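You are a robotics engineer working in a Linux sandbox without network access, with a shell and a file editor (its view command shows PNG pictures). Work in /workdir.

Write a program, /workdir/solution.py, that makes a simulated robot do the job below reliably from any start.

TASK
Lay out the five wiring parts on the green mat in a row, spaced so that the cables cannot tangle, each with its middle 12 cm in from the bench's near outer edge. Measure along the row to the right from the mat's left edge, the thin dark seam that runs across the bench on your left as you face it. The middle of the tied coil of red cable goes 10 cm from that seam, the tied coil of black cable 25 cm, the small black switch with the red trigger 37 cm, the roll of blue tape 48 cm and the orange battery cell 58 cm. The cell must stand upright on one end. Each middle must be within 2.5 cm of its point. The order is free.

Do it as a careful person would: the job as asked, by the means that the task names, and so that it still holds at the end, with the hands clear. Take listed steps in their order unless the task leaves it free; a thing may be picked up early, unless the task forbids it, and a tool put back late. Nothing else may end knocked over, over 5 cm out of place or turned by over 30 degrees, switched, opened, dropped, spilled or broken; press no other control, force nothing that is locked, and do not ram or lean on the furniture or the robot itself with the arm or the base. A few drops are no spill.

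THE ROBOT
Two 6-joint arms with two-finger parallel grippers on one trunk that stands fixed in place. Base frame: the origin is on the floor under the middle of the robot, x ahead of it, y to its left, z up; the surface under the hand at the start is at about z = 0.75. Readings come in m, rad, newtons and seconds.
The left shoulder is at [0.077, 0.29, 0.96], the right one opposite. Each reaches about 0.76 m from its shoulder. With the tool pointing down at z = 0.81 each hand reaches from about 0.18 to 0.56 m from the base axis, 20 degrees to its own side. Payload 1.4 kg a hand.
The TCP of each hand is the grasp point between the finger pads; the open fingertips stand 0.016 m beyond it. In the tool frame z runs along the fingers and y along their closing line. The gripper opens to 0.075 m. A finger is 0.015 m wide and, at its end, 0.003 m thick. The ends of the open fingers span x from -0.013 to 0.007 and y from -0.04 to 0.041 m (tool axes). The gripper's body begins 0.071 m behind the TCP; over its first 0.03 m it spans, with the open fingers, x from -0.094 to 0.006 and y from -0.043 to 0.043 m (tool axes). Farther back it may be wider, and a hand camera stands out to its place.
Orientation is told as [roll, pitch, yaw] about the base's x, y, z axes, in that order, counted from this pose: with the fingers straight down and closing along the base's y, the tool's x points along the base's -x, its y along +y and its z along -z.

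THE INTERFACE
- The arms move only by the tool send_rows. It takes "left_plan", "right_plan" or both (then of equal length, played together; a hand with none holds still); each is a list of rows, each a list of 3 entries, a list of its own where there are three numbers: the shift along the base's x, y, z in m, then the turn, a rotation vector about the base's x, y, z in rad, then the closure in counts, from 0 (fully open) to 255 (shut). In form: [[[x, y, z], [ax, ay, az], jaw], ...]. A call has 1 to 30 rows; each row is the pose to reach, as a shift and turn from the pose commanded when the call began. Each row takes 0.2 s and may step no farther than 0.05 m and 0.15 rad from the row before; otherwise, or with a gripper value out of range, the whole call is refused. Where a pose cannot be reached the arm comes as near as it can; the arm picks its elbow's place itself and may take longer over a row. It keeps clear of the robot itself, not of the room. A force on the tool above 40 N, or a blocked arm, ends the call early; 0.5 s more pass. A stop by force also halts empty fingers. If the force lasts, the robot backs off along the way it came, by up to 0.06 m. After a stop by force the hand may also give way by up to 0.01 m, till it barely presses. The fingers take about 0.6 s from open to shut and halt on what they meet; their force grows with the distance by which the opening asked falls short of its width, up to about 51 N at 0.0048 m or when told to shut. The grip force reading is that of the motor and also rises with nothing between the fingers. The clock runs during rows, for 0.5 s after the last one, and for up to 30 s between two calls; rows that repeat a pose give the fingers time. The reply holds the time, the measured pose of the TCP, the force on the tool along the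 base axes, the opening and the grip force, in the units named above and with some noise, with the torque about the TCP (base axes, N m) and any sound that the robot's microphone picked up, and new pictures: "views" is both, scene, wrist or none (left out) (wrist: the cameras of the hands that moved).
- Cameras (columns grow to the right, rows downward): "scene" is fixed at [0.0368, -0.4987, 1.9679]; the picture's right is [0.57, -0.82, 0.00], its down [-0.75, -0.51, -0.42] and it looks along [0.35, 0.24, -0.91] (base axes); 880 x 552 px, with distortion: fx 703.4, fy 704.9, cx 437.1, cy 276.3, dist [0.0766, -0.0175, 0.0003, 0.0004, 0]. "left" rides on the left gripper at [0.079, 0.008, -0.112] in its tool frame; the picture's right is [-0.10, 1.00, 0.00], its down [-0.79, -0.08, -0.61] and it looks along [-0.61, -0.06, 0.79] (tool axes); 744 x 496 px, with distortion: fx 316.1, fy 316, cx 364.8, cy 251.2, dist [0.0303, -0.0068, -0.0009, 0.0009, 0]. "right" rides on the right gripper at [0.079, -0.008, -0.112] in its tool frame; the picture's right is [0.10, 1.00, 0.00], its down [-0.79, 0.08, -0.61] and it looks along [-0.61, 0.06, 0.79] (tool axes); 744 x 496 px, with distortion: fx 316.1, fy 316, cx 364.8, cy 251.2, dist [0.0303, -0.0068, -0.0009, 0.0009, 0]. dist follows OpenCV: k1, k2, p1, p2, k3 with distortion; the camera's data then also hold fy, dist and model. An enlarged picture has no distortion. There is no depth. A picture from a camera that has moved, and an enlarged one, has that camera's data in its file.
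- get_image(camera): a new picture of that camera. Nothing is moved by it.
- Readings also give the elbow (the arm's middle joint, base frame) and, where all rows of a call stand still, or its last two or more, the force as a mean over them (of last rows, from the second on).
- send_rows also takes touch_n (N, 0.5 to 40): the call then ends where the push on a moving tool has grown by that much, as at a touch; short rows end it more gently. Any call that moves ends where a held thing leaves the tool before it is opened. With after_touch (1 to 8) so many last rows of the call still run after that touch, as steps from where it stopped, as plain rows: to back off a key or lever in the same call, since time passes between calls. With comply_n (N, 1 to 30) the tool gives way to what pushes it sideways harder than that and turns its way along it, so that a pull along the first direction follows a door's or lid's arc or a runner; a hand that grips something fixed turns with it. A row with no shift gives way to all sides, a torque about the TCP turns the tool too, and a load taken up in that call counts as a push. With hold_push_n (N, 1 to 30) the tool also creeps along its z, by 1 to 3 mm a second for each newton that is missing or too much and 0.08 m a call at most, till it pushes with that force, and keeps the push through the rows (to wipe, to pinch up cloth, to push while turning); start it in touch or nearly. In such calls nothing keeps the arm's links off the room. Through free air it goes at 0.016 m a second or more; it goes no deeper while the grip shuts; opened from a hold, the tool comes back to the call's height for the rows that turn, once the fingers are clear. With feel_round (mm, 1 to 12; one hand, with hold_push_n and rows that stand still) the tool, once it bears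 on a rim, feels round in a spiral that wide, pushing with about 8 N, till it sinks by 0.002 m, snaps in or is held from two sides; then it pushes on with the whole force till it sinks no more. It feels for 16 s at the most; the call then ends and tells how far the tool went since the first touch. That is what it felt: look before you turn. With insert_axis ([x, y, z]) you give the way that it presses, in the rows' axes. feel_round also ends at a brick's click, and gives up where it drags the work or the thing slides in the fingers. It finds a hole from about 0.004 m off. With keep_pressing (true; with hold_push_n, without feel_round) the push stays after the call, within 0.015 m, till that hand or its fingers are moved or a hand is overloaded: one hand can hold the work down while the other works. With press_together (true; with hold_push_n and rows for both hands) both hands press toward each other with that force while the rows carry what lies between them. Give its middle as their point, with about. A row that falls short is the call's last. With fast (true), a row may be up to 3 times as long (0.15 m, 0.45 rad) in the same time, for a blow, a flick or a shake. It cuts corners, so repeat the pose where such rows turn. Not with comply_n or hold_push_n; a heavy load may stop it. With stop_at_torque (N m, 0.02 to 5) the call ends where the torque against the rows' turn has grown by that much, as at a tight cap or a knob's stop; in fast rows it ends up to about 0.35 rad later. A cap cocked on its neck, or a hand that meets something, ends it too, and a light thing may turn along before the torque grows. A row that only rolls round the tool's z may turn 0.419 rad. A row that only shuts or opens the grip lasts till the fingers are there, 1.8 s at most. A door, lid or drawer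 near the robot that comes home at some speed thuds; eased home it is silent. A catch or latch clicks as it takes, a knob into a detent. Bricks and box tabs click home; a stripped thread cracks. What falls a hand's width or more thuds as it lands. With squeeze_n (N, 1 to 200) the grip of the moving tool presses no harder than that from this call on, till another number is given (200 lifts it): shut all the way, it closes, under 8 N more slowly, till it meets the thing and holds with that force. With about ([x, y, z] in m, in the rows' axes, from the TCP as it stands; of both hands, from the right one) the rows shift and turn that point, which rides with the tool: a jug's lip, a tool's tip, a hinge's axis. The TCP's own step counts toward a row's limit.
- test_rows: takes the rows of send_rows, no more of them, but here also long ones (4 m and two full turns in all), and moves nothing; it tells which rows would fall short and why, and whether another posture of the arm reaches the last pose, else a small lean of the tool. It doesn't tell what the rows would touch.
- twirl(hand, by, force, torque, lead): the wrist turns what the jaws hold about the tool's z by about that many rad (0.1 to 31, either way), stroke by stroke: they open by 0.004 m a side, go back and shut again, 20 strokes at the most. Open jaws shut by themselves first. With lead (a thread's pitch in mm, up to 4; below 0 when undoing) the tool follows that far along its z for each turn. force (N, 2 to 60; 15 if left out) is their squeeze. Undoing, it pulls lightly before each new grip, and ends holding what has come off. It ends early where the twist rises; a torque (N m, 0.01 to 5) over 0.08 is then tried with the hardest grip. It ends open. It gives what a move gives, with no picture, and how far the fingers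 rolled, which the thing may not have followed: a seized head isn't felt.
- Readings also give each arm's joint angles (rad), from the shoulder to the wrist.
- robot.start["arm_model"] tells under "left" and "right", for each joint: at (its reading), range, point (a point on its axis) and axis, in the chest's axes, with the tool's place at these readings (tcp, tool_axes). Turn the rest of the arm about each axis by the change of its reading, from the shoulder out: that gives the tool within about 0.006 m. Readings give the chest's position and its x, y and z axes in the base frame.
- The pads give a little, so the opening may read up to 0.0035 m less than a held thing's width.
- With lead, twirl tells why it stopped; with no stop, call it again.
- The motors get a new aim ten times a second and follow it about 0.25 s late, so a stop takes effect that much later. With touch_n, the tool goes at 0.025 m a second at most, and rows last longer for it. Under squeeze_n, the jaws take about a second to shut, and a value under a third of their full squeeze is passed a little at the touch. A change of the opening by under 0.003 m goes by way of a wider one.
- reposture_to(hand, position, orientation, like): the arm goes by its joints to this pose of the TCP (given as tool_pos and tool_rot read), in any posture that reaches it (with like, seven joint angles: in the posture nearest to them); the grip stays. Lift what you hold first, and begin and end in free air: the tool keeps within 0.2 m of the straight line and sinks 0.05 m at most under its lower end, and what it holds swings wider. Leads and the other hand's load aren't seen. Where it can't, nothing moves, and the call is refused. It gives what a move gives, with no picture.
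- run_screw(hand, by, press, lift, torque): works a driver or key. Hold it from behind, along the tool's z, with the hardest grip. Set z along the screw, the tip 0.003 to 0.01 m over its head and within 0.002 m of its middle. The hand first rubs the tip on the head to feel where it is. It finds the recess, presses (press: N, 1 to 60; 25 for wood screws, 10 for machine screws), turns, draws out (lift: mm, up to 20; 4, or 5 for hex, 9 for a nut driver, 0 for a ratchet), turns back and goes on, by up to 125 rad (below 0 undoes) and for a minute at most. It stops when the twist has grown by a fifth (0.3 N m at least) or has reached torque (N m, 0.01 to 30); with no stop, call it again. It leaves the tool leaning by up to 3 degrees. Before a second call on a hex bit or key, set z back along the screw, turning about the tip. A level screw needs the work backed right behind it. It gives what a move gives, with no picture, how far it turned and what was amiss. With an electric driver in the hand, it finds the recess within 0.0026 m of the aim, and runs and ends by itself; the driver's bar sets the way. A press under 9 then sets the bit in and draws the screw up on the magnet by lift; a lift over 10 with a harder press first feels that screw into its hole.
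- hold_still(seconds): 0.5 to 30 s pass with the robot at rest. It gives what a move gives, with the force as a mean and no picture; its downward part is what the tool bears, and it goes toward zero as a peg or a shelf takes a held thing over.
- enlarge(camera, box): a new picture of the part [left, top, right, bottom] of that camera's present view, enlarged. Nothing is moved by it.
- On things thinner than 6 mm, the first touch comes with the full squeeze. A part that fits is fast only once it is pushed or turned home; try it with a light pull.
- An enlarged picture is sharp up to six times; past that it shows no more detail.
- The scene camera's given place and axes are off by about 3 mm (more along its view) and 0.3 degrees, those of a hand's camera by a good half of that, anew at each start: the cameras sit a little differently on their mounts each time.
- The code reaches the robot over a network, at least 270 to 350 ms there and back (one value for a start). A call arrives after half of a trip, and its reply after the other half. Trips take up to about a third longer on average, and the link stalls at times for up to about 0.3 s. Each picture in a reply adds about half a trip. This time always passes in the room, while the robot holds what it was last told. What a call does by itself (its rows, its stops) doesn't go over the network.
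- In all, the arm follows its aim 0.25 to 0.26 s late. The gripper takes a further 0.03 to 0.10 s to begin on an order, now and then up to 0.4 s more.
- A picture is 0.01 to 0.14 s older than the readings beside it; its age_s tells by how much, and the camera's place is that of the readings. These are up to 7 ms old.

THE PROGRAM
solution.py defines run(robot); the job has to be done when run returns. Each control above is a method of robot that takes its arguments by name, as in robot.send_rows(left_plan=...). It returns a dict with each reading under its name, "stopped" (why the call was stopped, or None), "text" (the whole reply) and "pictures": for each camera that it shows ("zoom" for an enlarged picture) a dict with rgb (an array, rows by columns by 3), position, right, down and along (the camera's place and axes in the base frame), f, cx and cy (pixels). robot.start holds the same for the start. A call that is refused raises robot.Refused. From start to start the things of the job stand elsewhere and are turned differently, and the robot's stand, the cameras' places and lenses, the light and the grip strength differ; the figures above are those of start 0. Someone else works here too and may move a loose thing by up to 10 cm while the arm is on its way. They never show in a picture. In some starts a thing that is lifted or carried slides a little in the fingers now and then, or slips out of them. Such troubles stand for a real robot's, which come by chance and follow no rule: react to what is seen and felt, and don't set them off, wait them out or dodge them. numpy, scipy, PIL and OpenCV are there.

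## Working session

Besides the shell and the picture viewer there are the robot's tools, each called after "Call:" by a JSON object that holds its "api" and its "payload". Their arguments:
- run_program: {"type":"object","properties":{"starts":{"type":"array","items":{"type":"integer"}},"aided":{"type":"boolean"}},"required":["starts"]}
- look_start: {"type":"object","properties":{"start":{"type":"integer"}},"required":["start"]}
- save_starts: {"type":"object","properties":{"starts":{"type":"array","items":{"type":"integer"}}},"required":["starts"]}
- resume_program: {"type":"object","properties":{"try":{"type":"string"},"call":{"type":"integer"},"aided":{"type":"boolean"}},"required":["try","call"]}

Start 0 reads:
t: 0.0
left_tool_pos: [0.3051, 0.1326, 1.0111]
left_tool_rot: [0.014, 0.01, -0.005]
left_contact_force: [-0.9, -0.6, 0.4]
left_moment: [-0.02, 0.02, 0.0]
left_grip_width: 0.0749
left_grasp_force: 0.1
left_joint angles: [0.529, 0.262, 0.0, 1.407, 1.489, 1.578, 0.524]
left_elbow: [0.1359, 0.2551, 1.2148]
right_tool_pos: [0.2975, -0.1528, 0.9715]
right_tool_rot: [-0.004, -0.007, 0.002]
right_contact_force: [-0.2, 0.0, 1.3]
right_moment: [0.01, -0.03, 0.01]
right_grip_width: 0.0749
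right_grasp_force: 0.0
right_joint angles: [0.485, 0.169, 0.0, 1.674, 1.295, 1.578, 0.483]
right_elbow: [0.117, -0.27, 1.2197]
chest position: [-0.0001, 0.0001, 0.9601]
chest axes: [[1.0, 0.0, 0.0], [0.0, 1.0, 0.0], [0.0, 0.0, 1.0]]
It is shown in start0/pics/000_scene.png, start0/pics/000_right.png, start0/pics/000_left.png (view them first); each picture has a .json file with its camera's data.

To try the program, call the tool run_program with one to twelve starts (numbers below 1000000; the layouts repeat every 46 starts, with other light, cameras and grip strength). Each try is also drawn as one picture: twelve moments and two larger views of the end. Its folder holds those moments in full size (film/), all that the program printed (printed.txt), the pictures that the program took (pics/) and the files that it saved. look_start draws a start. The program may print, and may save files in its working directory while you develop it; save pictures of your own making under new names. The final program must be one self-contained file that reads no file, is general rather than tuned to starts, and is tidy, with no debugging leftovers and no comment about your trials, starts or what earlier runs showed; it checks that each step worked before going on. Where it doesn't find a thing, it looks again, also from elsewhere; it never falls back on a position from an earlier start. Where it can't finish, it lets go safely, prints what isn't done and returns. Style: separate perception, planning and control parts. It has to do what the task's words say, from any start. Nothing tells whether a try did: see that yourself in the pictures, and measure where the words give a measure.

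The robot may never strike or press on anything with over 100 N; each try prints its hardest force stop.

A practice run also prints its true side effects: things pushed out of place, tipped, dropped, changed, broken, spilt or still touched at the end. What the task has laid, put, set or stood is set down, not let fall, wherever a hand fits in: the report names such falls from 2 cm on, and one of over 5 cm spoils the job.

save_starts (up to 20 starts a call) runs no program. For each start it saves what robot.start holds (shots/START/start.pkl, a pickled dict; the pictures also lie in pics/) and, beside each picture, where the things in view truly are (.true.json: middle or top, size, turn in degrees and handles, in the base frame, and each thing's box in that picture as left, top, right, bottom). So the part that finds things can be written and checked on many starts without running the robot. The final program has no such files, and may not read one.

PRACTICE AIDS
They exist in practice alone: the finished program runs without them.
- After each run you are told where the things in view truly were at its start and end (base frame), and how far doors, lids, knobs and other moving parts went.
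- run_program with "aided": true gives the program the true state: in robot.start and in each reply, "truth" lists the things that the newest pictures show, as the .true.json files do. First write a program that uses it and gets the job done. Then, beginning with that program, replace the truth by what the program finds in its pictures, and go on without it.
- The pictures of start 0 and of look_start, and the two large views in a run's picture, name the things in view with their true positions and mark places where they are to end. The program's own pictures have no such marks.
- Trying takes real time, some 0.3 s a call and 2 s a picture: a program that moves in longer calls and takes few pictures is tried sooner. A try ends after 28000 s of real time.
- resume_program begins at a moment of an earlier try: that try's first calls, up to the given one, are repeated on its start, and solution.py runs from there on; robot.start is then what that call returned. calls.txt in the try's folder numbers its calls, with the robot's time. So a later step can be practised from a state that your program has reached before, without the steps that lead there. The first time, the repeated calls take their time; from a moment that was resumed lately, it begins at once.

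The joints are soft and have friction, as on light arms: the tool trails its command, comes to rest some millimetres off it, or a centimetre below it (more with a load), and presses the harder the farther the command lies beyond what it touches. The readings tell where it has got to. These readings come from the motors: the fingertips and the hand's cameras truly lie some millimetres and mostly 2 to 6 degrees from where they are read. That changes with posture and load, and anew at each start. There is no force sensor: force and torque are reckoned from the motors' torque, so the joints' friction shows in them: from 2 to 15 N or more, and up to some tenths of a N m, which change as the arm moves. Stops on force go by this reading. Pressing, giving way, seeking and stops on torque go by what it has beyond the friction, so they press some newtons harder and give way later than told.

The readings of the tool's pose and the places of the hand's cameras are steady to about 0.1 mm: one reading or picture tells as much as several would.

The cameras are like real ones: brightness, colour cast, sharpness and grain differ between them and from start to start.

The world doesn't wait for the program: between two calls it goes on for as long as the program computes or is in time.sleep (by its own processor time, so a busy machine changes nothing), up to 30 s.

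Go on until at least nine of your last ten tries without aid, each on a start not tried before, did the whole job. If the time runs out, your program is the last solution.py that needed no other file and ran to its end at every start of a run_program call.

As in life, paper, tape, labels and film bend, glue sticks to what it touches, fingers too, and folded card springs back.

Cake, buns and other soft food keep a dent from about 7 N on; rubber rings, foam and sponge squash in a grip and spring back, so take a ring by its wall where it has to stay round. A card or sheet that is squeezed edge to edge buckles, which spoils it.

```bash
cd /workdir; ls -laR . | head -50; cat start0/pics/*.json; nproc; python3 -c "import cv2, scipy, numpy, sys; print(cv2.__version__, scipy.__version__, numpy.__version__, sys.version)"; pip list 2>/dev/null
```

```text
.:
total 16
drwxr-xr-x  4 agent agent 4096 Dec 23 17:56 .
drwxr-xr-x 22 root  root  4096 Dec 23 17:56 ..
drwxr-xr-x  2 agent agent 4096 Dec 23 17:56 pics
drwxr-xr-x  3 agent agent 4096 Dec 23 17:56 start0

./pics:
total 8
drwxr-xr-x 2 agent agent 4096 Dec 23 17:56 .
drwxr-xr-x 4 agent agent 4096 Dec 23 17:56 ..

./start0:
total 12
drwxr-xr-x 3 agent agent 4096 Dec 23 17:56 .
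drwxr-xr-x 4 agent agent 4096 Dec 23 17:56 ..
drwxr-xr-x 2 agent agent 4096 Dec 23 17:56 pics

./start0/pics:
total 1772
drwxr-xr-x 2 agent agent   4096 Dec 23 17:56 .
drwxr-xr-x 3 agent agent   4096 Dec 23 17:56 ..
-rw-r--r-- 1 agent agent    278 Jan  1  1970 000_left.json
-rw-r--r-- 1 agent agent 564995 Jan  1  1970 000_left.png
-rw-r--r-- 1 agent agent    278 Jan  1  1970 000_right.json
-rw-r--r-- 1 agent agent 483794 Jan  1  1970 000_right.png
-rw-r--r-- 1 agent agent    276 Jan  1  1970 000_scene.json
-rw-r--r-- 1 agent agent 738305 Jan  1  1970 000_scene.png
{"position": [0.2268, 0.1387, 1.1236], "right": [0.1022, 0.9947, 0.0128], "down": [0.7937, -0.0893, 0.6017], "along": [0.5996, -0.0514, -0.7986], "f": 316.1, "cx": 364.8, "cy": 251.2, "fy": 316.0, "dist": [0.0303, -0.0068, -0.0009, 0.0009, 0], "model": "radial", "age_s": 0.025}{"position": [0.218, -0.1601, 1.0834], "right": [-0.0989, 0.9951, -0.0043], "down": [0.7838, 0.0805, 0.6157], "along": [0.6131, 0.0574, -0.7879], "f": 316.1, "cx": 364.8, "cy": 251.2, "fy": 316.0, "dist": [0.0303, -0.0068, -0.0009, 0.0009, 0], "model": "radial", "age_s": 0.041}{"position": [0.0368, -0.4987, 1.9679], "right": [0.5668, -0.8239, 0.0], "down": [-0.7472, -0.514, -0.4214], "along": [0.3471, 0.2388, -0.9069], "f": 703.4, "cx": 437.1, "cy": 276.3, "fy": 704.9, "dist": [0.0766, -0.0175, 0.0003, 0.0004, 0], "model": "radial", "age_s": 0.029}2
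4.12.0 1.16.1 2.3.5 3.13.15 (main, Aug  5 2026, 12:25:43) [GCC 15.3.0]
```

View /workdir/start0/pics/000_scene.png

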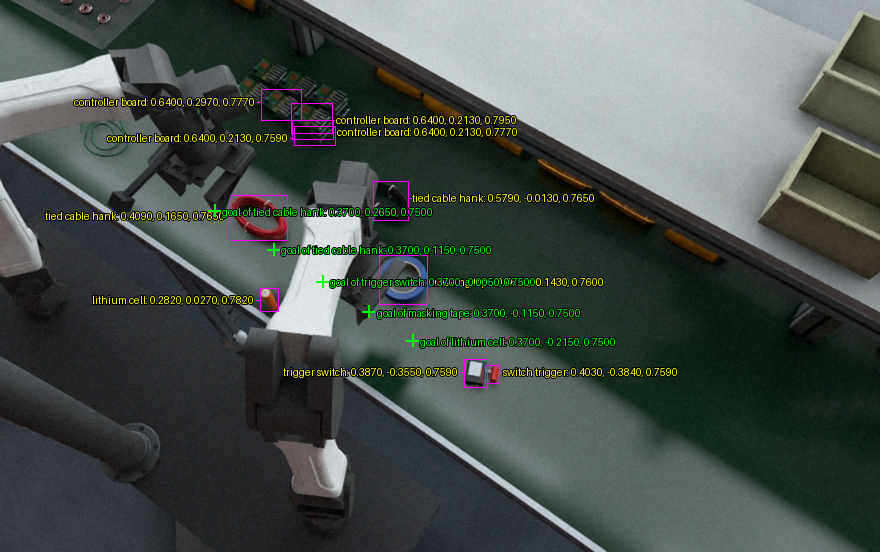

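View /workdir/start0/pics/000_right.png

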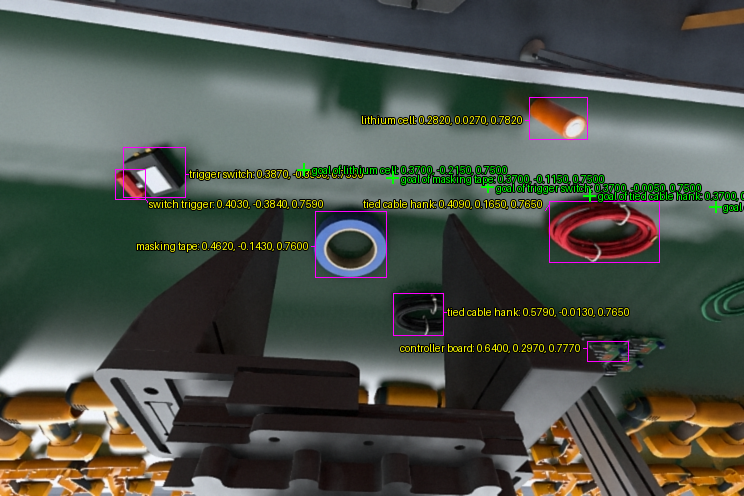

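View /workdir/start0/pics/000_left.png

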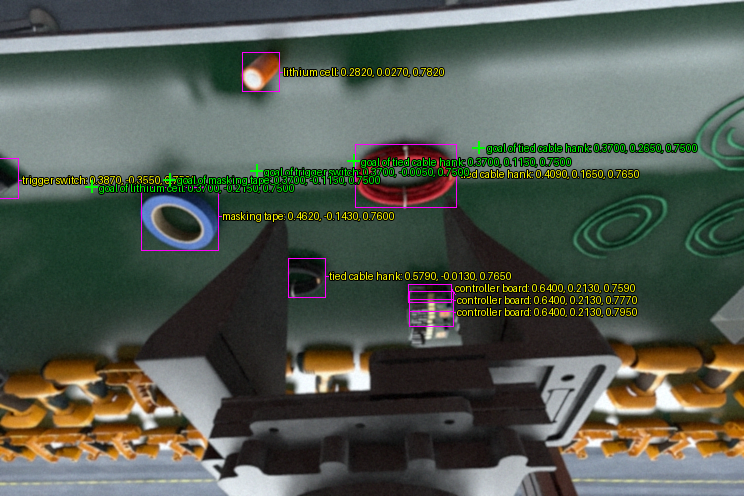

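Call:
{"api": "save_starts", "payload": {"starts": [0,1,2,3,4,5,6,7,8,9,10,11,12,13,14,15,16,17,18,19]}}

```text
shots/0: start.pkl, pics/000_scene.true.json, pics/000_right.true.json, pics/000_left.true.json
shots/1: start.pkl, pics/000_scene.true.json, pics/000_right.true.json, pics/000_left.true.json
shots/2: start.pkl, pics/000_scene.true.json, pics/000_right.true.json, pics/000_left.true.json
shots/3: start.pkl, pics/000_scene.true.json, pics/000_right.true.json, pics/000_left.true.json
shots/4: start.pkl, pics/000_scene.true.json, pics/000_right.true.json, pics/000_left.true.json
shots/5: start.pkl, pics/000_scene.true.json, pics/000_right.true.json, pics/000_left.true.json
shots/6: start.pkl, pics/000_scene.true.json, pics/000_right.true.json, pics/000_left.true.json
shots/7: start.pkl, pics/000_scene.true.json, pics/000_right.true.json, pics/000_left.true.json
shots/8: start.pkl, pics/000_scene.true.json, pics/000_right.true.json, pics/000_left.true.json
shots/9: start.pkl, pics/000_scene.true.json, pics/000_right.true.json, pics/000_left.true.json
shots/10: start.pkl, pics/000_scene.true.json, pics/000_right.true.json, pics/000_left.true.json
shots/11: start.pkl, pics/000_scene.true.json, pics/000_right.true.json, pics/000_left.true.json
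shots/12: start.pkl, pics/000_scene.true.json, pics/000_right.true.json, pics/000_left.true.json
shots/13: start.pkl, pics/000_scene.true.json, pics/000_right.true.json, pics/000_left.true.json
shots/14: start.pkl, pics/000_scene.true.json, pics/000_right.true.json, pics/000_left.true.json
shots/15: start.pkl, pics/000_scene.true.json, pics/000_right.true.json, pics/000_left.true.json
shots/16: start.pkl, pics/000_scene.true.json, pics/000_right.true.json, pics/000_left.true.json
shots/17: start.pkl, pics/000_scene.true.json, pics/000_right.true.json, pics/000_left.true.json
shots/18: start.pkl, pics/000_scene.true.json, pics/000_right.true.json, pics/000_left.true.json
shots/19: start.pkl, pics/000_scene.true.json, pics/000_right.true.json, pics/000_left.true.json
```

Call:
{"api": "look_start", "payload": {"start": 1}}

```text
t: 0.0
left_tool_pos: [0.2645, 0.0696, 0.9716]
left_tool_rot: [0.002, -0.005, -0.002]
left_contact_force: [-0.3, -0.1, 0.3]
left_moment: [0.01, -0.02, 0.0]
left_grip_width: 0.075
left_grasp_force: 0.2
left_joint angles: [0.75, 0.253, 0.0, 1.573, 1.314, 1.576, 0.749]
left_elbow: [0.1229, 0.241, 1.2159]
right_tool_pos: [0.2931, -0.1572, 1.0275]
right_tool_rot: [0.005, 0.004, 0.002]
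right_contact_force: [-1.2, -0.7, 0.0]
right_moment: [0.0, -0.01, 0.02]
right_grip_width: 0.075
right_grasp_force: 0.1
right_joint angles: [0.473, 0.168, 0.0, 1.454, 1.52, 1.566, 0.471]
right_elbow: [0.117, -0.2709, 1.2199]
chest position: [0.0001, -0.0001, 0.96]
chest axes: [[1.0, 0.0, 0.0], [0.0, 1.0, 0.0], [0.0, 0.0, 1.0]]
pictures: runs/002_start1/pics/000_scene.png, runs/002_start1/pics/000_right.png, runs/002_start1/pics/000_left.png
```

```bash
cd /workdir; ls -R shots/0 runs; cat shots/0/pics/000_scene.true.json; echo; python3 -c "
import pickle
d=pickle.load(open('shots/0/start.pkl','rb'))
for k,v in d.items():
    if k=='pictures':
        for c,p in v.items(): print(c,{a:(b.shape if a=='rgb' else b) for a,b in p.items()})
    else: print(repr(k),v)
"
```

```text
runs:
002_start1

runs/002_start1:
pics

runs/002_start1/pics:
000_left.json
000_left.png
000_right.json
000_right.png
000_scene.json
000_scene.png

shots/0:
pics
start.pkl

shots/0/pics:
000_left.json
000_left.png
000_left.true.json
000_right.json
000_right.png
000_right.true.json
000_scene.json
000_scene.png
000_scene.true.json
{"time_s": 0.0, "things": [{"name": "trigger switch", "centre": [0.387, -0.355, 0.759], "size": [0.034, 0.042, 0.018], "yaw": -66.0, "tilt": 0, "foot_top_z": [0.75, 0.768], "box": [464, 359, 487, 387]}, {"name": "yellow line second back mat", "top": [0.5, -0.216, 0.75], "size": [1.109, 0.46], "yaw": 90.0}, {"name": "lithium cell", "centre": [0.282, 0.027, 0.782], "size": [0.018, 0.018, 0.065], "yaw": 178.0, "tilt": 0, "foot_top_z": [0.75, 0.815], "box": [260, 288, 278, 311]}, {"name": "tied cable hank", "centre": [0.409, 0.165, 0.765], "size": [0.126, 0.074, 0.03], "yaw": 90.0, "tilt": 0, "foot_top_z": [0.75, 0.78], "box": [231, 195, 287, 240]}, {"name": "tied cable hank", "centre":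 [0.579, -0.013, 0.765], "size": [0.112, 0.067, 0.03], "yaw": 90.0, "tilt": 0, "foot_top_z": [0.75, 0.78], "box": [373, 181, 408, 220]}, {"name": "masking tape", "centre": [0.462, -0.143, 0.76], "size": [0.09, 0.09, 0.02], "yaw": 94.0, "tilt": 0, "foot_top_z": [0.75, 0.77], "box": [379, 255, 427, 304]}, {"name": "switch trigger", "centre": [0.403, -0.384, 0.759], "handles": [[0.406, -0.39, 0.759]], "moves": "slides", "axis": [-0.41, 0.91, 0.0], "now": -0.0, "shut_open": [0.0, 0.007], "box": [485, 365, 499, 383]}, {"name": "controller board", "centre": [0.64, 0.213, 0.795], "size": [0.07, 0.046, 0.018], "yaw": 95.0, "tilt": 0, "foot_top_z": [0.786, 0.804], "box": [291, 103, 332, 133]}, {"name": "controller board", "centre": [0.64, 0.213, 0.777], "size": [0.07, 0.046, 0.018], "yaw": 92.0, "tilt": 0, "foot_top_z": [0.768, 0.786], "box": [292, 120, 333, 139]}, {"name": "controller board", "centre": [0.64, 0.213, 0.759], "size": [0.07, 0.046, 0.018], "yaw": 88.0, "tilt": 0, "foot_top_z": [0.75, 0.768], "box": [294, 126, 335, 145]}, {"name": "controller board", "centre": [0.64, 0.297, 0.777], "size": [0.07, 0.046, 0.018], "yaw": 87.0, "tilt": 0, "foot_top_z": [0.768, 0.786], "box": [261, 89, 301, 120]}]}
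'stopped' None
'text' t: 0.0
left_tool_pos: [0.3051, 0.1326, 1.0111]
left_tool_rot: [0.014, 0.01, -0.005]
left_contact_force: [-0.9, -0.6, 0.4]
left_moment: [-0.02, 0.02, 0.0]
left_grip_width: 0.0749
left_grasp_force: 0.1
left_joint angles: [0.529, 0.262, 0.0, 1.407, 1.489, 1.578, 0.524]
left_elbow: [0.1359, 0.2551, 1.2148]
right_tool_pos: [0.2975, -0.1528, 0.9715]
right_tool_rot: [-0.004, -0.007, 0.002]
right_contact_force: [-0.2, 0.0, 1.3]
right_moment: [0.01, -0.03, 0.01]
right_grip_width: 0.0749
right_grasp_force: 0.0
right_joint angles: [0.485, 0.169, 0.0, 1.674, 1.295, 1.578, 0.483]
right_elbow: [0.117, -0.27, 1.2197]
chest position: [-0.0001, 0.0001, 0.9601]
chest axes: [[1.0, 0.0, 0.0], [0.0, 1.0, 0.0], [0.0, 0.0, 1.0]]
't' 0.0
'left_tool_pos' [0.3051, 0.1326, 1.0111]
'left_tool_rot' [0.014, 0.01, -0.005]
'left_contact_force' [-0.9, -0.6, 0.4]
'left_moment' [-0.02, 0.02, 0.0]
'left_grip_width' 0.0749
'left_grasp_force' 0.1
'left_joint angles' [0.529, 0.262, 0.0, 1.407, 1.489, 1.578, 0.524]
'left_elbow' [0.1359, 0.2551, 1.2148]
'right_tool_pos' [0.2975, -0.1528, 0.9715]
'right_tool_rot' [-0.004, -0.007, 0.002]
'right_contact_force' [-0.2, 0.0, 1.3]
'right_moment' [0.01, -0.03, 0.01]
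'right_grip_width' 0.0749
'right_grasp_force' 0.0
'right_joint angles' [0.485, 0.169, 0.0, 1.674, 1.295, 1.578, 0.483]
'right_elbow' [0.117, -0.27, 1.2197]
'chest position' [-0.0001, 0.0001, 0.9601]
'chest axes' [[1.0, 0.0, 0.0], [0.0, 1.0, 0.0], [0.0, 0.0, 1.0]]
scene {'position': array([ 0.0368, -0.4987,  1.9679]), 'right': array([ 0.5668, -0.8239,  0.    ]), 'down': array([-0.7472, -0.514 , -0.4214]), 'along': array([ 0.3471,  0.2388, -0.9069]), 'f': 703.4, 'cx': 437.1, 'cy': 276.3, 'fy': 704.9, 'dist': array([ 0.0766, -0.0175,  0.0003,  0.0004,  0.    ]), 'model': 'radial', 'age_s': 0.029, 'rgb': (552, 880, 3)}
right {'position': array([ 0.218 , -0.1601,  1.0834]), 'right': array([-0.0989,  0.9951, -0.0043]), 'down': array([0.7838, 0.0805, 0.6157]), 'along': array([ 0.6131,  0.0574, -0.7879]), 'f': 316.1, 'cx': 364.8, 'cy': 251.2, 'fy': 316.0, 'dist': array([ 0.0303, -0.0068, -0.0009,  0.0009,  0.    ]), 'model': 'radial', 'age_s': 0.041, 'rgb': (496, 744, 3)}
left {'position': array([0.2268, 0.1387, 1.1236]), 'right': array([0.1022, 0.9947, 0.0128]), 'down': array([ 0.7937, -0.0893,  0.6017]), 'along': array([ 0.5996, -0.0514, -0.7986]), 'f': 316.1, 'cx': 364.8, 'cy': 251.2, 'fy': 316.0, 'dist': array([ 0.0303, -0.0068, -0.0009,  0.0009,  0.    ]), 'model': 'radial', 'age_s': 0.025, 'rgb': (496, 744, 3)}
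'arm_model' {'left': {'at': [0.52901, 0.26128, 0.0, 1.40708, 1.48911, 1.57778, 0.52412], 'range': [[-2.58309, 3.01942], [-1.53589, 2.05949], [0.0, 0.0], [0.03491, 3.05433], [-1.53589, 1.53589], [0.03491, 3.10669], [-2.05949, 2.05949]], 'point': [[0.06, 0.3, -0.0409], [0.0773, 0.2899, 0.0], [0.0773, 0.2899, 0.0], [0.1361, 0.2555, 0.255], [0.3517, 0.1295, 0.2909], [0.3848, 0.1102, 0.2163], [0.3503, 0.1306, 0.1816]], 'axis': [[0.0, 0.0, -1.0], [0.5046, 0.8633, 0.0], [0.0, 0.0, 0.0], [0.5046, 0.8633, 0.0], [0.5046, 0.8633, 0.0], [0.8632, -0.5045, -0.0159], [0.0102, -0.0141, 0.9999]], 'slides': [False, False, False, False, False, False, False], 'tcp': [0.305, 0.1326, 0.0511], 'tool_axes': [[-0.9999, 0.0047, 0.0103], [0.0049, 0.9999, 0.014], [-0.0102, 0.0141, -0.9999]]}, 'right': {'at': [0.4852, 0.17, 0.0, 1.67325, 1.29434, 1.57708, 0.48381], 'range': [[-2.58309, 3.01942], [-1.53589, 2.05949], [0.0, 0.0], [0.03491, 3.05433], [-1.53589, 1.53589], [0.03491, 3.10669], [-2.05949, 2.05949]], 'point': [[0.06, -0.3, -0.0409], [0.0777, -0.2906, 0.0], [0.0777, -0.2906, 0.0], [0.1172, -0.2698, 0.2602], [0.3402, -0.1522, 0.2521], [0.3754, -0.1337, 0.1782], [0.3407, -0.1522, 0.1428]], 'axis': [[0.0, 0.0, 1.0], [-0.4665, 0.8845, 0.0], [0.0, 0.0, 0.0], [-0.4665, 0.8845, 0.0], [-0.4665, 0.8845, 0.0], [-0.8845, -0.4665, -0.0041], [0.0065, -0.0036, -1.0]], 'slides': [False, False, False, False, False, False, False], 'tcp': [0.2975, -0.1528, 0.0115], 'tool_axes': [[-1.0, -0.0015, -0.0065], [-0.0015, 1.0, -0.0036], [0.0065, -0.0036, -1.0]]}}
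```

View /workdir/runs/002_start1/pics/000_scene.png

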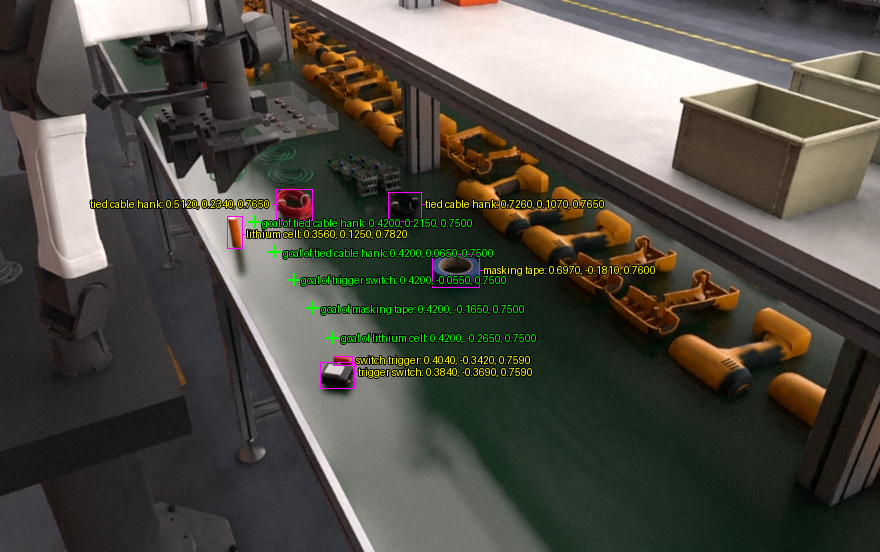

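View /workdir/shots/0/pics/000_scene.png

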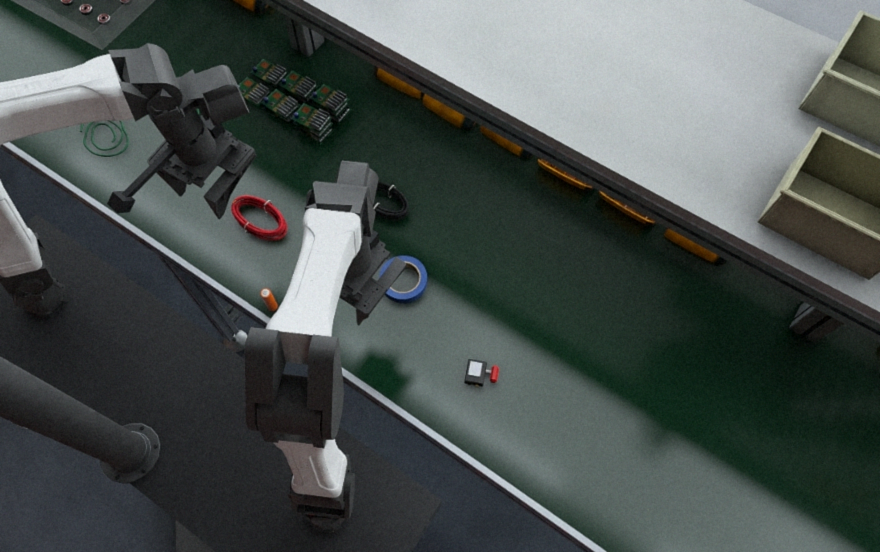

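```bash
cd /workdir; mkdir -p dev; cat > dev/tab.py <<'E'
import json,pickle,sys,glob,os
import numpy as np
for s in sorted(int(os.path.basename(p)) for p in glob.glob('shots/*')):
    d=pickle.load(open(f'shots/{s}/start.pkl','rb'))
    th={}
    for c in ('scene','left','right'):
        for t in json.load(open(f'shots/{s}/pics/000_{c}.true.json'))['things']:
            th[(t['name'],tuple(t.get('centre',t.get('top'))))]=t
    p=d['pictures']['scene']
    print('==',s,'cam',p['position'],p['along'],p['f'],p['rgb'].shape,'chest',d['chest position'],d['pictures']['left']['f'],d['pictures']['left']['rgb'].shape)
    for (n,c),t in sorted(th.items()):
        if n in('controller board','switch trigger'): continue
        print('   ',n,c,t.get('size'),t.get('yaw'),t.get('tilt'))
E
python3 dev/tab.py
```

```text
== 0 cam [ 0.0368 -0.4987  1.9679] [ 0.3471  0.2388 -0.9069] 703.4 (552, 880, 3) chest [-0.0001, 0.0001, 0.9601] 316.1 (496, 744, 3)
    lithium cell (0.282, 0.027, 0.782) [0.018, 0.018, 0.065] 178.0 0
    masking tape (0.462, -0.143, 0.76) [0.09, 0.09, 0.02] 94.0 0
    tied cable hank (0.409, 0.165, 0.765) [0.126, 0.074, 0.03] 90.0 0
    tied cable hank (0.579, -0.013, 0.765) [0.112, 0.067, 0.03] 90.0 0
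    trigger switch (0.387, -0.355, 0.759) [0.034, 0.042, 0.018] -66.0 0
    yellow line second back mat (0.5, -0.216, 0.75) [1.109, 0.46] 90.0 None
== 1 cam [ 0.123  -1.2036  1.46  ] [ 0.3982  0.7556 -0.5202] 711.2 (552, 880, 3) chest [0.0001, -0.0001, 0.96] 316.1 (496, 744, 3)
    lithium cell (0.356, 0.125, 0.782) [0.018, 0.018, 0.065] 65.0 0
    masking tape (0.697, -0.181, 0.76) [0.09, 0.09, 0.02] -56.0 0
    tied cable hank (0.512, 0.234, 0.765) [0.126, 0.074, 0.03] 90.0 0
    tied cable hank (0.726, 0.107, 0.765) [0.112, 0.067, 0.03] 90.0 0
    trigger switch (0.384, -0.369, 0.759) [0.034, 0.042, 0.018] 48.0 0
    yellow line second back mat (0.55, -0.266, 0.75) [1.109, 0.46] 90.0 None
== 2 cam [ 0.6007 -1.1593  1.6665] [-0.1735  0.7757 -0.6068] 725.5 (552, 880, 3) chest [0.0, -0.0, 0.9601] 316.1 (496, 744, 3)
    lithium cell (0.31, -0.173, 0.783) [0.018, 0.018, 0.065] 9.0 0
    masking tape (0.578, -0.281, 0.76) [0.09, 0.09, 0.02] 57.0 0
    tied cable hank (0.492, 0.055, 0.765) [0.126, 0.074, 0.03] 90.0 0
    tied cable hank (0.62, -0.059, 0.765) [0.112, 0.067, 0.03] 90.0 0
    trigger switch (0.357, -0.274, 0.759) [0.034, 0.042, 0.018] 33.0 0
    yellow line second back mat (0.55, -0.316, 0.75) [1.109, 0.46] 90.0 None
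== 3 cam [ 0.2341 -0.9853  1.6344] [ 0.2029  0.6783 -0.7063] 621.5 (552, 880, 3) chest [0.0, 0.0001, 0.9599] 316.1 (496, 744, 3)
    lithium cell (0.286, 0.074, 0.782) [0.018, 0.018, 0.065] 174.0 0
    masking tape (0.642, -0.146, 0.76) [0.09, 0.09, 0.02] -14.0 0
    tied cable hank (0.536, 0.102, 0.765) [0.126, 0.074, 0.03] 90.0 0
    tied cable hank (0.697, 0.1, 0.765) [0.112, 0.067, 0.03] 90.0 0
    trigger switch (0.316, -0.299, 0.759) [0.034, 0.042, 0.018] -172.0 0
    yellow line second back mat (0.5, -0.116, 0.75) [1.109, 0.46] 90.0 None
== 4 cam [ 0.1189 -1.1602  1.6411] [ 0.2769  0.6684 -0.6903] 680.7 (552, 880, 3) chest [0.0002, 0.0, 0.96] 316.1 (496, 744, 3)
    lithium cell (0.272, 0.112, 0.783) [0.018, 0.018, 0.065] -107.0 3
    masking tape (0.641, -0.158, 0.76) [0.09, 0.09, 0.02] -77.0 0
    tied cable hank (0.526, 0.208, 0.765) [0.126, 0.074, 0.03] 90.0 0
    tied cable hank (0.689, 0.111, 0.765) [0.112, 0.067, 0.03] 90.0 0
    trigger switch (0.272, -0.341, 0.76) [0.034, 0.042, 0.018] 101.0 1
    yellow line second back mat (0.5, -0.316, 0.75) [1.109, 0.46] 90.0 None
== 5 cam [ 0.1828 -0.3108  2.0507] [ 0.1751  0.0413 -0.9837] 697.0 (552, 880, 3) chest [0.0, -0.0001, 0.9599] 316.1 (496, 744, 3)
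    green harness wire (0.511, 0.415, 0.752) None None None
    lithium cell (0.349, 0.117, 0.782) [0.018, 0.018, 0.065] 20.0 0
    masking tape (0.583, -0.179, 0.76) [0.09, 0.09, 0.02] -107.0 0
    tied cable hank (0.515, 0.288, 0.765) [0.126, 0.074, 0.03] 90.0 0
    tied cable hank (0.688, 0.126, 0.765) [0.112, 0.067, 0.03] 90.0 0
    trigger switch (0.327, -0.377, 0.759) [0.034, 0.042, 0.018] -51.0 0
    yellow line second back mat (0.5, -0.266, 0.75) [1.109, 0.46] 90.0 None
== 6 cam [ 0.4378 -1.1697  1.6727] [ 0.0358  0.6733 -0.7385] 465.5 (552, 880, 3) chest [0.0, -0.0002, 0.9602] 316.1 (496, 744, 3)
    lithium cell (0.267, -0.204, 0.783) [0.018, 0.018, 0.065] -49.0 4
    masking tape (0.507, -0.24, 0.76) [0.09, 0.09, 0.02] -141.0 0
    tied cable hank (0.466, 0.195, 0.765) [0.126, 0.074, 0.03] 90.0 0
    tied cable hank (0.6, 0.065, 0.765) [0.112, 0.067, 0.03] 90.0 0
    trigger switch (0.378, -0.242, 0.759) [0.034, 0.042, 0.018] -55.0 0
    yellow line second back mat (0.5, -0.316, 0.75) [1.109, 0.46] 90.0 None
== 7 cam [ 0.219  -0.9975  1.7557] [ 0.3036  0.5958 -0.7436] 578.4 (552, 880, 3) chest [-0.0001, -0.0001, 0.9602] 316.1 (496, 744, 3)
    lithium cell (0.364, -0.081, 0.782) [0.018, 0.018, 0.065] -91.0 0
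    masking tape (0.587, -0.007, 0.76) [0.09, 0.09, 0.02] 29.0 0
    tied cable hank (0.511, 0.279, 0.765) [0.126, 0.074, 0.03] 90.0 0
    tied cable hank (0.746, 0.045, 0.765) [0.112, 0.067, 0.03] 90.0 0
    trigger switch (0.368, -0.141, 0.759) [0.034, 0.042, 0.018] 13.0 0
    yellow line second back mat (0.55, -0.266, 0.75) [1.109, 0.46] 90.0 None
== 8 cam [ 0.4777 -0.9774  1.7843] [-0.034   0.7339 -0.6784] 725.5 (552, 880, 3) chest [-0.0, 0.0, 0.9601] 316.1 (496, 744, 3)
    lithium cell (0.426, 0.055, 0.782) [0.018, 0.018, 0.065] 46.0 0
    masking tape (0.668, -0.166, 0.76) [0.09, 0.09, 0.02] 125.0 0
    tied cable hank (0.58, 0.258, 0.765) [0.126, 0.074, 0.03] 90.0 0
    tied cable hank (0.665, 0.073, 0.765) [0.112, 0.067, 0.03] 90.0 0
    trigger switch (0.453, -0.246, 0.759) [0.034, 0.042, 0.018] 108.0 0
    yellow line second back mat (0.55, -0.266, 0.75) [1.109, 0.46] 90.0 None
== 9 cam [ 0.3224 -0.9291  1.8142] [ 0.175   0.5334 -0.8276] 531.3 (552, 880, 3) chest [-0.0001, -0.0001, 0.96] 316.1 (496, 744, 3)
    lithium cell (0.48, -0.086, 0.782) [0.018, 0.018, 0.065] -105.0 0
    masking tape (0.664, -0.213, 0.76) [0.09, 0.09, 0.02] 83.0 0
    tied cable hank (0.48, 0.178, 0.765) [0.126, 0.074, 0.03] 90.0 0
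    tied cable hank (0.685, 0.046, 0.765) [0.112, 0.067, 0.03] 90.0 0
    trigger switch (0.391, -0.405, 0.759) [0.034, 0.042, 0.018] 26.0 0
    yellow line second back mat (0.55, -0.266, 0.75) [1.109, 0.46] 90.0 None
== 10 cam [0.6606 0.9419 1.7556] [-0.1725 -0.7196 -0.6726] 725.5 (552, 880, 3) chest [0.0001, 0.0002, 0.9601] 316.1 (496, 744, 3)
    lithium cell (0.321, -0.231, 0.782) [0.018, 0.018, 0.065] 41.0 0
    masking tape (0.63, -0.248, 0.76) [0.09, 0.09, 0.02] -37.0 0
    tied cable hank (0.512, 0.145, 0.765) [0.126, 0.074, 0.03] 90.0 0
    tied cable hank (0.683, -0.054, 0.765) [0.112, 0.067, 0.03] 90.0 0
    trigger switch (0.381, -0.227, 0.759) [0.034, 0.042, 0.018] -169.0 0
    yellow line second back mat (0.55, -0.266, 0.75) [1.109, 0.46] 90.0 None
== 11 cam [0.51   0.5    1.7577] [-0.1391 -0.5299 -0.8366] 600.5 (552, 880, 3) chest [0.0002, -0.0, 0.9601] 316.1 (496, 744, 3)
    lithium cell (0.322, -0.079, 0.782) [0.018, 0.018, 0.065] 115.0 0
    masking tape (0.571, -0.324, 0.76) [0.09, 0.09, 0.02] 92.0 0
    tied cable hank (0.478, 0.165, 0.765) [0.126, 0.074, 0.03] 90.0 0
    tied cable hank (0.702, 0.0, 0.765) [0.112, 0.067, 0.03] 90.0 0
    trigger switch (0.433, -0.412, 0.759) [0.034, 0.042, 0.018] 153.0 0
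    yellow line second back mat (0.55, -0.266, 0.75) [1.109, 0.46] 90.0 None
== 12 cam [0.619  0.5542 1.6642] [-0.1722 -0.5857 -0.792 ] 675.1 (552, 880, 3) chest [-0.0001, 0.0001, 0.96] 316.1 (496, 744, 3)
    green harness wire (0.561, 0.415, 0.752) None None None
    lithium cell (0.407, -0.172, 0.782) [0.018, 0.018, 0.065] 64.0 0
    masking tape (0.643, -0.174, 0.76) [0.09, 0.09, 0.02] 69.0 0
    tied cable hank (0.565, 0.089, 0.765) [0.126, 0.074, 0.03] 90.0 0
    tied cable hank (0.689, 0.015, 0.765) [0.112, 0.067, 0.03] 90.0 0
    trigger switch (0.461, -0.293, 0.759) [0.034, 0.042, 0.018] -133.0 0
    yellow line second back mat (0.55, -0.266, 0.75) [1.109, 0.46] 90.0 None
== 13 cam [ 0.4677 -0.999   1.7352] [-0.0708  0.7437 -0.6648] 725.5 (552, 880, 3) chest [0.0001, 0.0002, 0.96] 316.1 (496, 744, 3)
    lithium cell (0.443, 0.013, 0.782) [0.018, 0.018, 0.065] -120.0 0
    masking tape (0.512, -0.108, 0.76) [0.09, 0.09, 0.02] -174.0 0
    tied cable hank (0.413, 0.2, 0.765) [0.126, 0.074, 0.03] 90.0 0
    tied cable hank (0.676, 0.106, 0.765) [0.112, 0.067, 0.03] 90.0 0
    trigger switch (0.298, -0.139, 0.759) [0.034, 0.042, 0.018] -145.0 0
    yellow line second back mat (0.5, -0.216, 0.75) [1.109, 0.46] 90.0 None
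== 14 cam [ 0.2596 -1.0516  1.7256] [ 0.2067  0.6329 -0.7461] 533.9 (552, 880, 3) chest [0.0001, 0.0001, 0.9601] 316.1 (496, 744, 3)
    green harness wire (0.385, 0.504, 0.752) None None None
    green harness wire (0.511, 0.415, 0.752) None None None
    lithium cell (0.297, 0.022, 0.782) [0.018, 0.018, 0.065] 86.0 0
    masking tape (0.553, -0.156, 0.76) [0.09, 0.09, 0.02] -168.0 0
    tied cable hank (0.531, 0.041, 0.765) [0.112, 0.067, 0.03] 90.0 0
    tied cable hank (0.55, 0.203, 0.765) [0.126, 0.074, 0.03] 90.0 0
    trigger switch (0.354, -0.354, 0.759) [0.034, 0.042, 0.018] -78.0 0
    yellow line second back mat (0.5, -0.266, 0.75) [1.109, 0.46] 90.0 None
== 15 cam [-0.0381 -0.9907  1.7142] [ 0.4806  0.5527 -0.6809] 725.5 (552, 880, 3) chest [-0.0001, 0.0001, 0.96] 316.1 (496, 744, 3)
    lithium cell (0.431, -0.134, 0.782) [0.018, 0.018, 0.065] -143.0 0
    masking tape (0.634, -0.155, 0.76) [0.09, 0.09, 0.02] 7.0 0
    tied cable hank (0.497, 0.172, 0.765) [0.126, 0.074, 0.03] 90.0 0
    tied cable hank (0.707, 0.034, 0.765) [0.112, 0.067, 0.03] 90.0 0
    trigger switch (0.298, -0.276, 0.759) [0.034, 0.042, 0.018] 101.0 0
    yellow line second back mat (0.5, -0.316, 0.75) [1.109, 0.46] 90.0 None
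== 16 cam [ 0.4253 -0.9618  1.7114] [ 0.1447  0.6061 -0.7821] 500.8 (552, 880, 3) chest [0.0, -0.0, 0.9602] 316.1 (496, 744, 3)
    lithium cell (0.585, 0.098, 0.782) [0.018, 0.018, 0.065] 95.0 0
    masking tape (0.702, -0.115, 0.76) [0.09, 0.09, 0.02] -125.0 0
    tied cable hank (0.589, 0.348, 0.765) [0.126, 0.074, 0.03] 90.0 0
    tied cable hank (0.758, 0.126, 0.765) [0.112, 0.067, 0.03] 90.0 0
    trigger switch (0.528, -0.042, 0.759) [0.034, 0.042, 0.018] 172.0 0
    yellow line second back mat (0.6, -0.216, 0.75) [1.109, 0.46] 90.0 None
== 17 cam [ 0.2449 -1.213   1.4827] [ 0.3009  0.7707 -0.5616] 647.0 (552, 880, 3) chest [0.0, -0.0001, 0.9601] 316.1 (496, 744, 3)
    lithium cell (0.401, 0.039, 0.782) [0.018, 0.018, 0.065] 163.0 0
    masking tape (0.757, -0.215, 0.76) [0.09, 0.09, 0.02] -72.0 0
    tied cable hank (0.544, 0.168, 0.765) [0.126, 0.074, 0.03] 90.0 0
    tied cable hank (0.553, -0.081, 0.765) [0.112, 0.067, 0.03] 90.0 0
    trigger switch (0.418, -0.426, 0.759) [0.034, 0.042, 0.018] 163.0 0
    yellow line second back mat (0.6, -0.266, 0.75) [1.109, 0.46] 90.0 None
== 18 cam [0.6207 0.4686 1.746 ] [-0.2579 -0.4522 -0.8538] 566.0 (552, 880, 3) chest [0.0, -0.0002, 0.9602] 316.1 (496, 744, 3)
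    lithium cell (0.385, 0.097, 0.782) [0.018, 0.018, 0.065] -97.0 0
    masking tape (0.604, -0.231, 0.76) [0.09, 0.09, 0.02] 70.0 0
    tied cable hank (0.601, 0.22, 0.765) [0.126, 0.074, 0.03] 90.0 0
    tied cable hank (0.624, 0.025, 0.765) [0.112, 0.067, 0.03] 90.0 0
    trigger switch (0.321, -0.348, 0.759) [0.034, 0.042, 0.018] -144.0 0
    yellow line second back mat (0.5, -0.316, 0.75) [1.109, 0.46] 90.0 None
== 19 cam [ 0.6274 -0.9554  1.7364] [-0.2266  0.6962 -0.6812] 725.5 (552, 880, 3) chest [0.0, -0.0001, 0.96] 316.1 (496, 744, 3)
    lithium cell (0.34, -0.062, 0.782) [0.018, 0.018, 0.065] -175.0 0
    masking tape (0.613, -0.158, 0.76) [0.09, 0.09, 0.02] 85.0 0
    tied cable hank (0.424, 0.218, 0.765) [0.126, 0.074, 0.03] 90.0 0
    tied cable hank (0.58, 0.055, 0.765) [0.112, 0.067, 0.03] 90.0 0
    trigger switch (0.364, -0.203, 0.759) [0.034, 0.042, 0.018] -120.0 0
    yellow line second back mat (0.5, -0.216, 0.75) [1.109, 0.46] 90.0 None
```

```bash
cd /workdir; cat > dev/sheet.py <<'E'
import sys,cv2,numpy as np
out=sys.argv[1]; cols=int(sys.argv[2]); w=int(sys.argv[3]); fs=sys.argv[4:]
ims=[]
for f in fs:
    im=cv2.imread(f); h=int(w*0.66); s=min(w/im.shape[1],h/im.shape[0])
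    im=cv2.resize(im,None,fx=s,fy=s,interpolation=cv2.INTER_AREA)
    c=np.zeros((h,w,3),np.uint8); c[:im.shape[0],:im.shape[1]]=im[:h,:w]
    cv2.putText(c,f[-34:],(3,12),0,0.4,(0,255,255),1); ims.append(c)
while len(ims)%cols: ims.append(np.zeros_like(ims[0]))
cv2.imwrite(out,np.vstack([np.hstack(ims[i:i+cols]) for i in range(0,len(ims),cols)]))
E
python3 dev/sheet.py dev/s1.png 4 480 $(for i in $(seq 0 19); do echo shots/$i/pics/000_scene.png; done)
```

```text
(no output)
```

View /workdir/dev/s1.png

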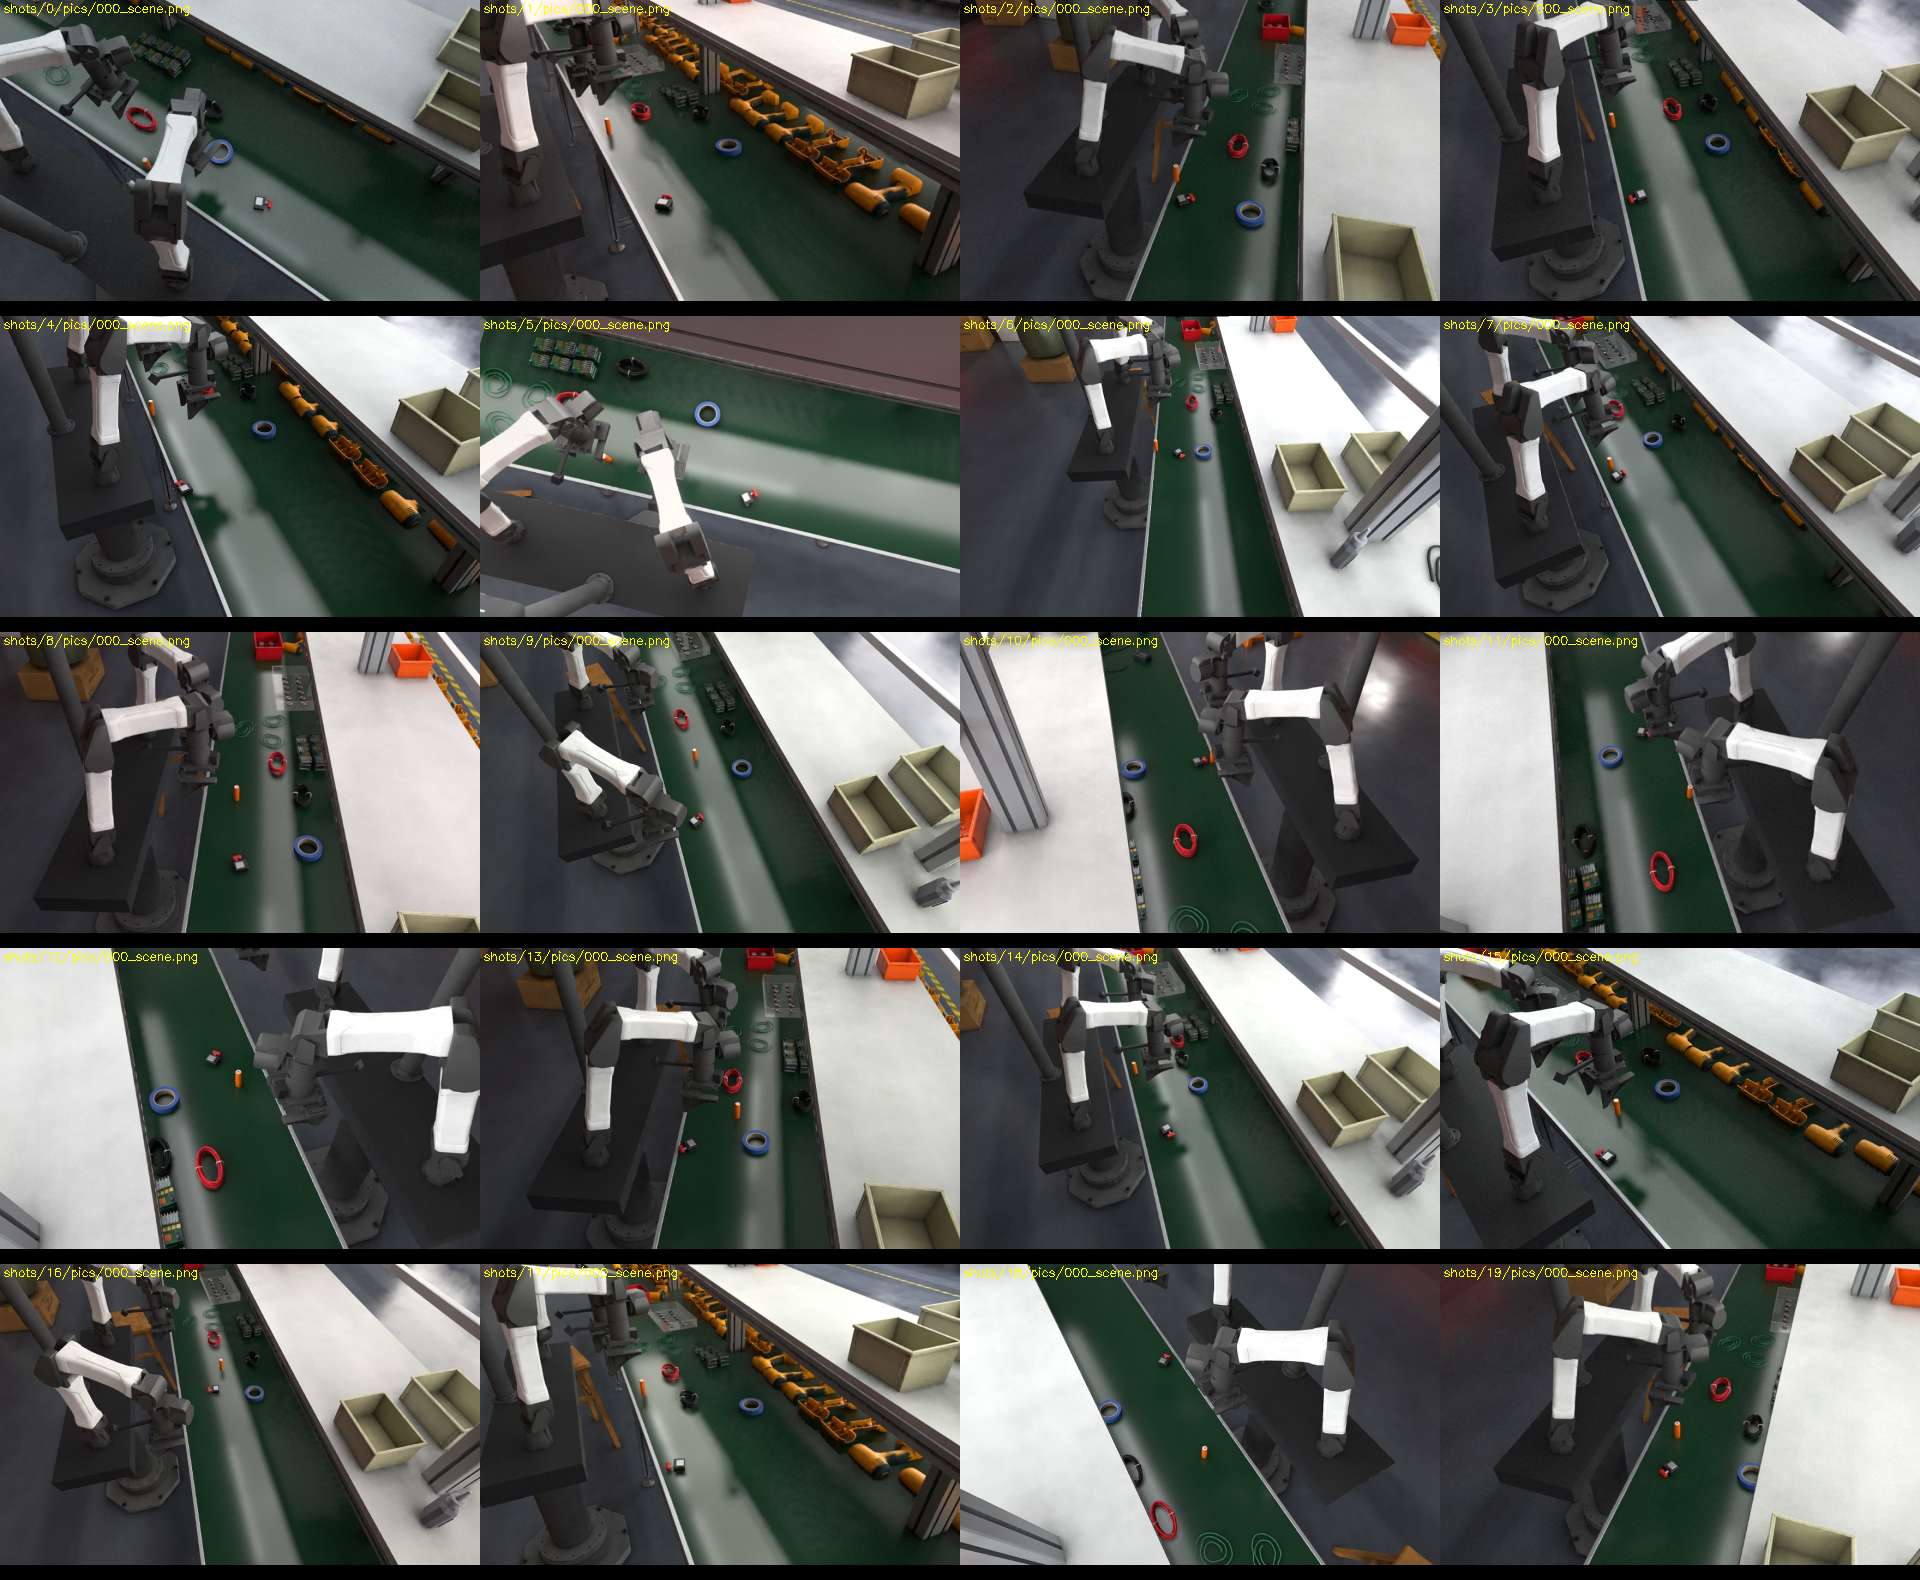

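```bash
cd /workdir; cat > dev/geo.py <<'E'
import numpy as np, cv2, pickle, json
def proj(c,P):
    P=np.asarray(P,float)-np.asarray(c['position'])
    z=P@np.asarray(c['along']); x=P@np.asarray(c['right'])/z; y=P@np.asarray(c['down'])/z
    d=c.get('dist')
    if d is not None:
        k1,k2,p1,p2,k3=d; r2=np.minimum(x*x+y*y,3); g=1+k1*r2+k2*r2*r2+k3*r2**3
        x,y=x*g+2*p1*x*y+p2*(r2+2*x*x),y*g+p1*(r2+2*y*y)+2*p2*x*y
    u=c['f']*x+c['cx']; v=c.get('fy',c['f'])*y+c['cy']
    u=np.where(z>0,u,-1e4)
    return np.stack([u,v],-1)
def top(c,x0=0.15,x1=0.95,y0=-0.6,y1=0.7,res=0.001,z=0.75):
    xs=np.arange(x1,x0,-res); ys=np.arange(y1,y0,-res)
    X,Y=np.meshgrid(xs,ys,indexing='ij')
    uv=proj(c,np.stack([X,Y,np.full_like(X,z)],-1)).astype(np.float32)
    return cv2.remap(c['rgb'],uv[...,0],uv[...,1],cv2.INTER_CUBIC)
def load(s): return pickle.load(open(f'/workdir/shots/{s}/start.pkl','rb'))
def truth(s):
    th={}
    for c in ('scene','left','right'):
        for t in json.load(open(f'/workdir/shots/{s}/pics/000_{c}.true.json'))['things']:
            th[(t['name'],tuple(t.get('centre',t.get('top'))))]=t
    return list(th.values())
def loadpic(path):
    c=json.load(open(path.replace('.png','.json')))
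    c={k:(np.array(v) if isinstance(v,list) else v) for k,v in c.items()}
    c['rgb']=cv2.imread(path)[...,::-1].copy(); return c
E
cat > dev/t1.py <<'E'
from geo import *
rows=[]
for s in (0,10,11,18,12,5):
    d=load(s); m=[t for t in truth(s) if 'mat' in t['name']][0]['top']
    sy=m[1]+0.581; ex=m[0]-0.25
    r=[]
    for c in ('scene','left'):
        im=top(d['pictures'][c],ex-0.05,ex+0.55,sy-0.2,sy+0.2,0.001)[:600,:400]
        im=(255*(im/255.)**0.6).astype(np.uint8)
        cv2.line(im,(200,0),(200,15),(255,255,0)); cv2.line(im,(0,550),(15,550),(255,255,0))
        r.append(im)
    rows.append(np.vstack(r))
cv2.imwrite('/workdir/dev/t1.png',np.hstack(rows[:5])[...,::-1])
E
cd dev; python3 t1.py
```

```text
(no output)
```

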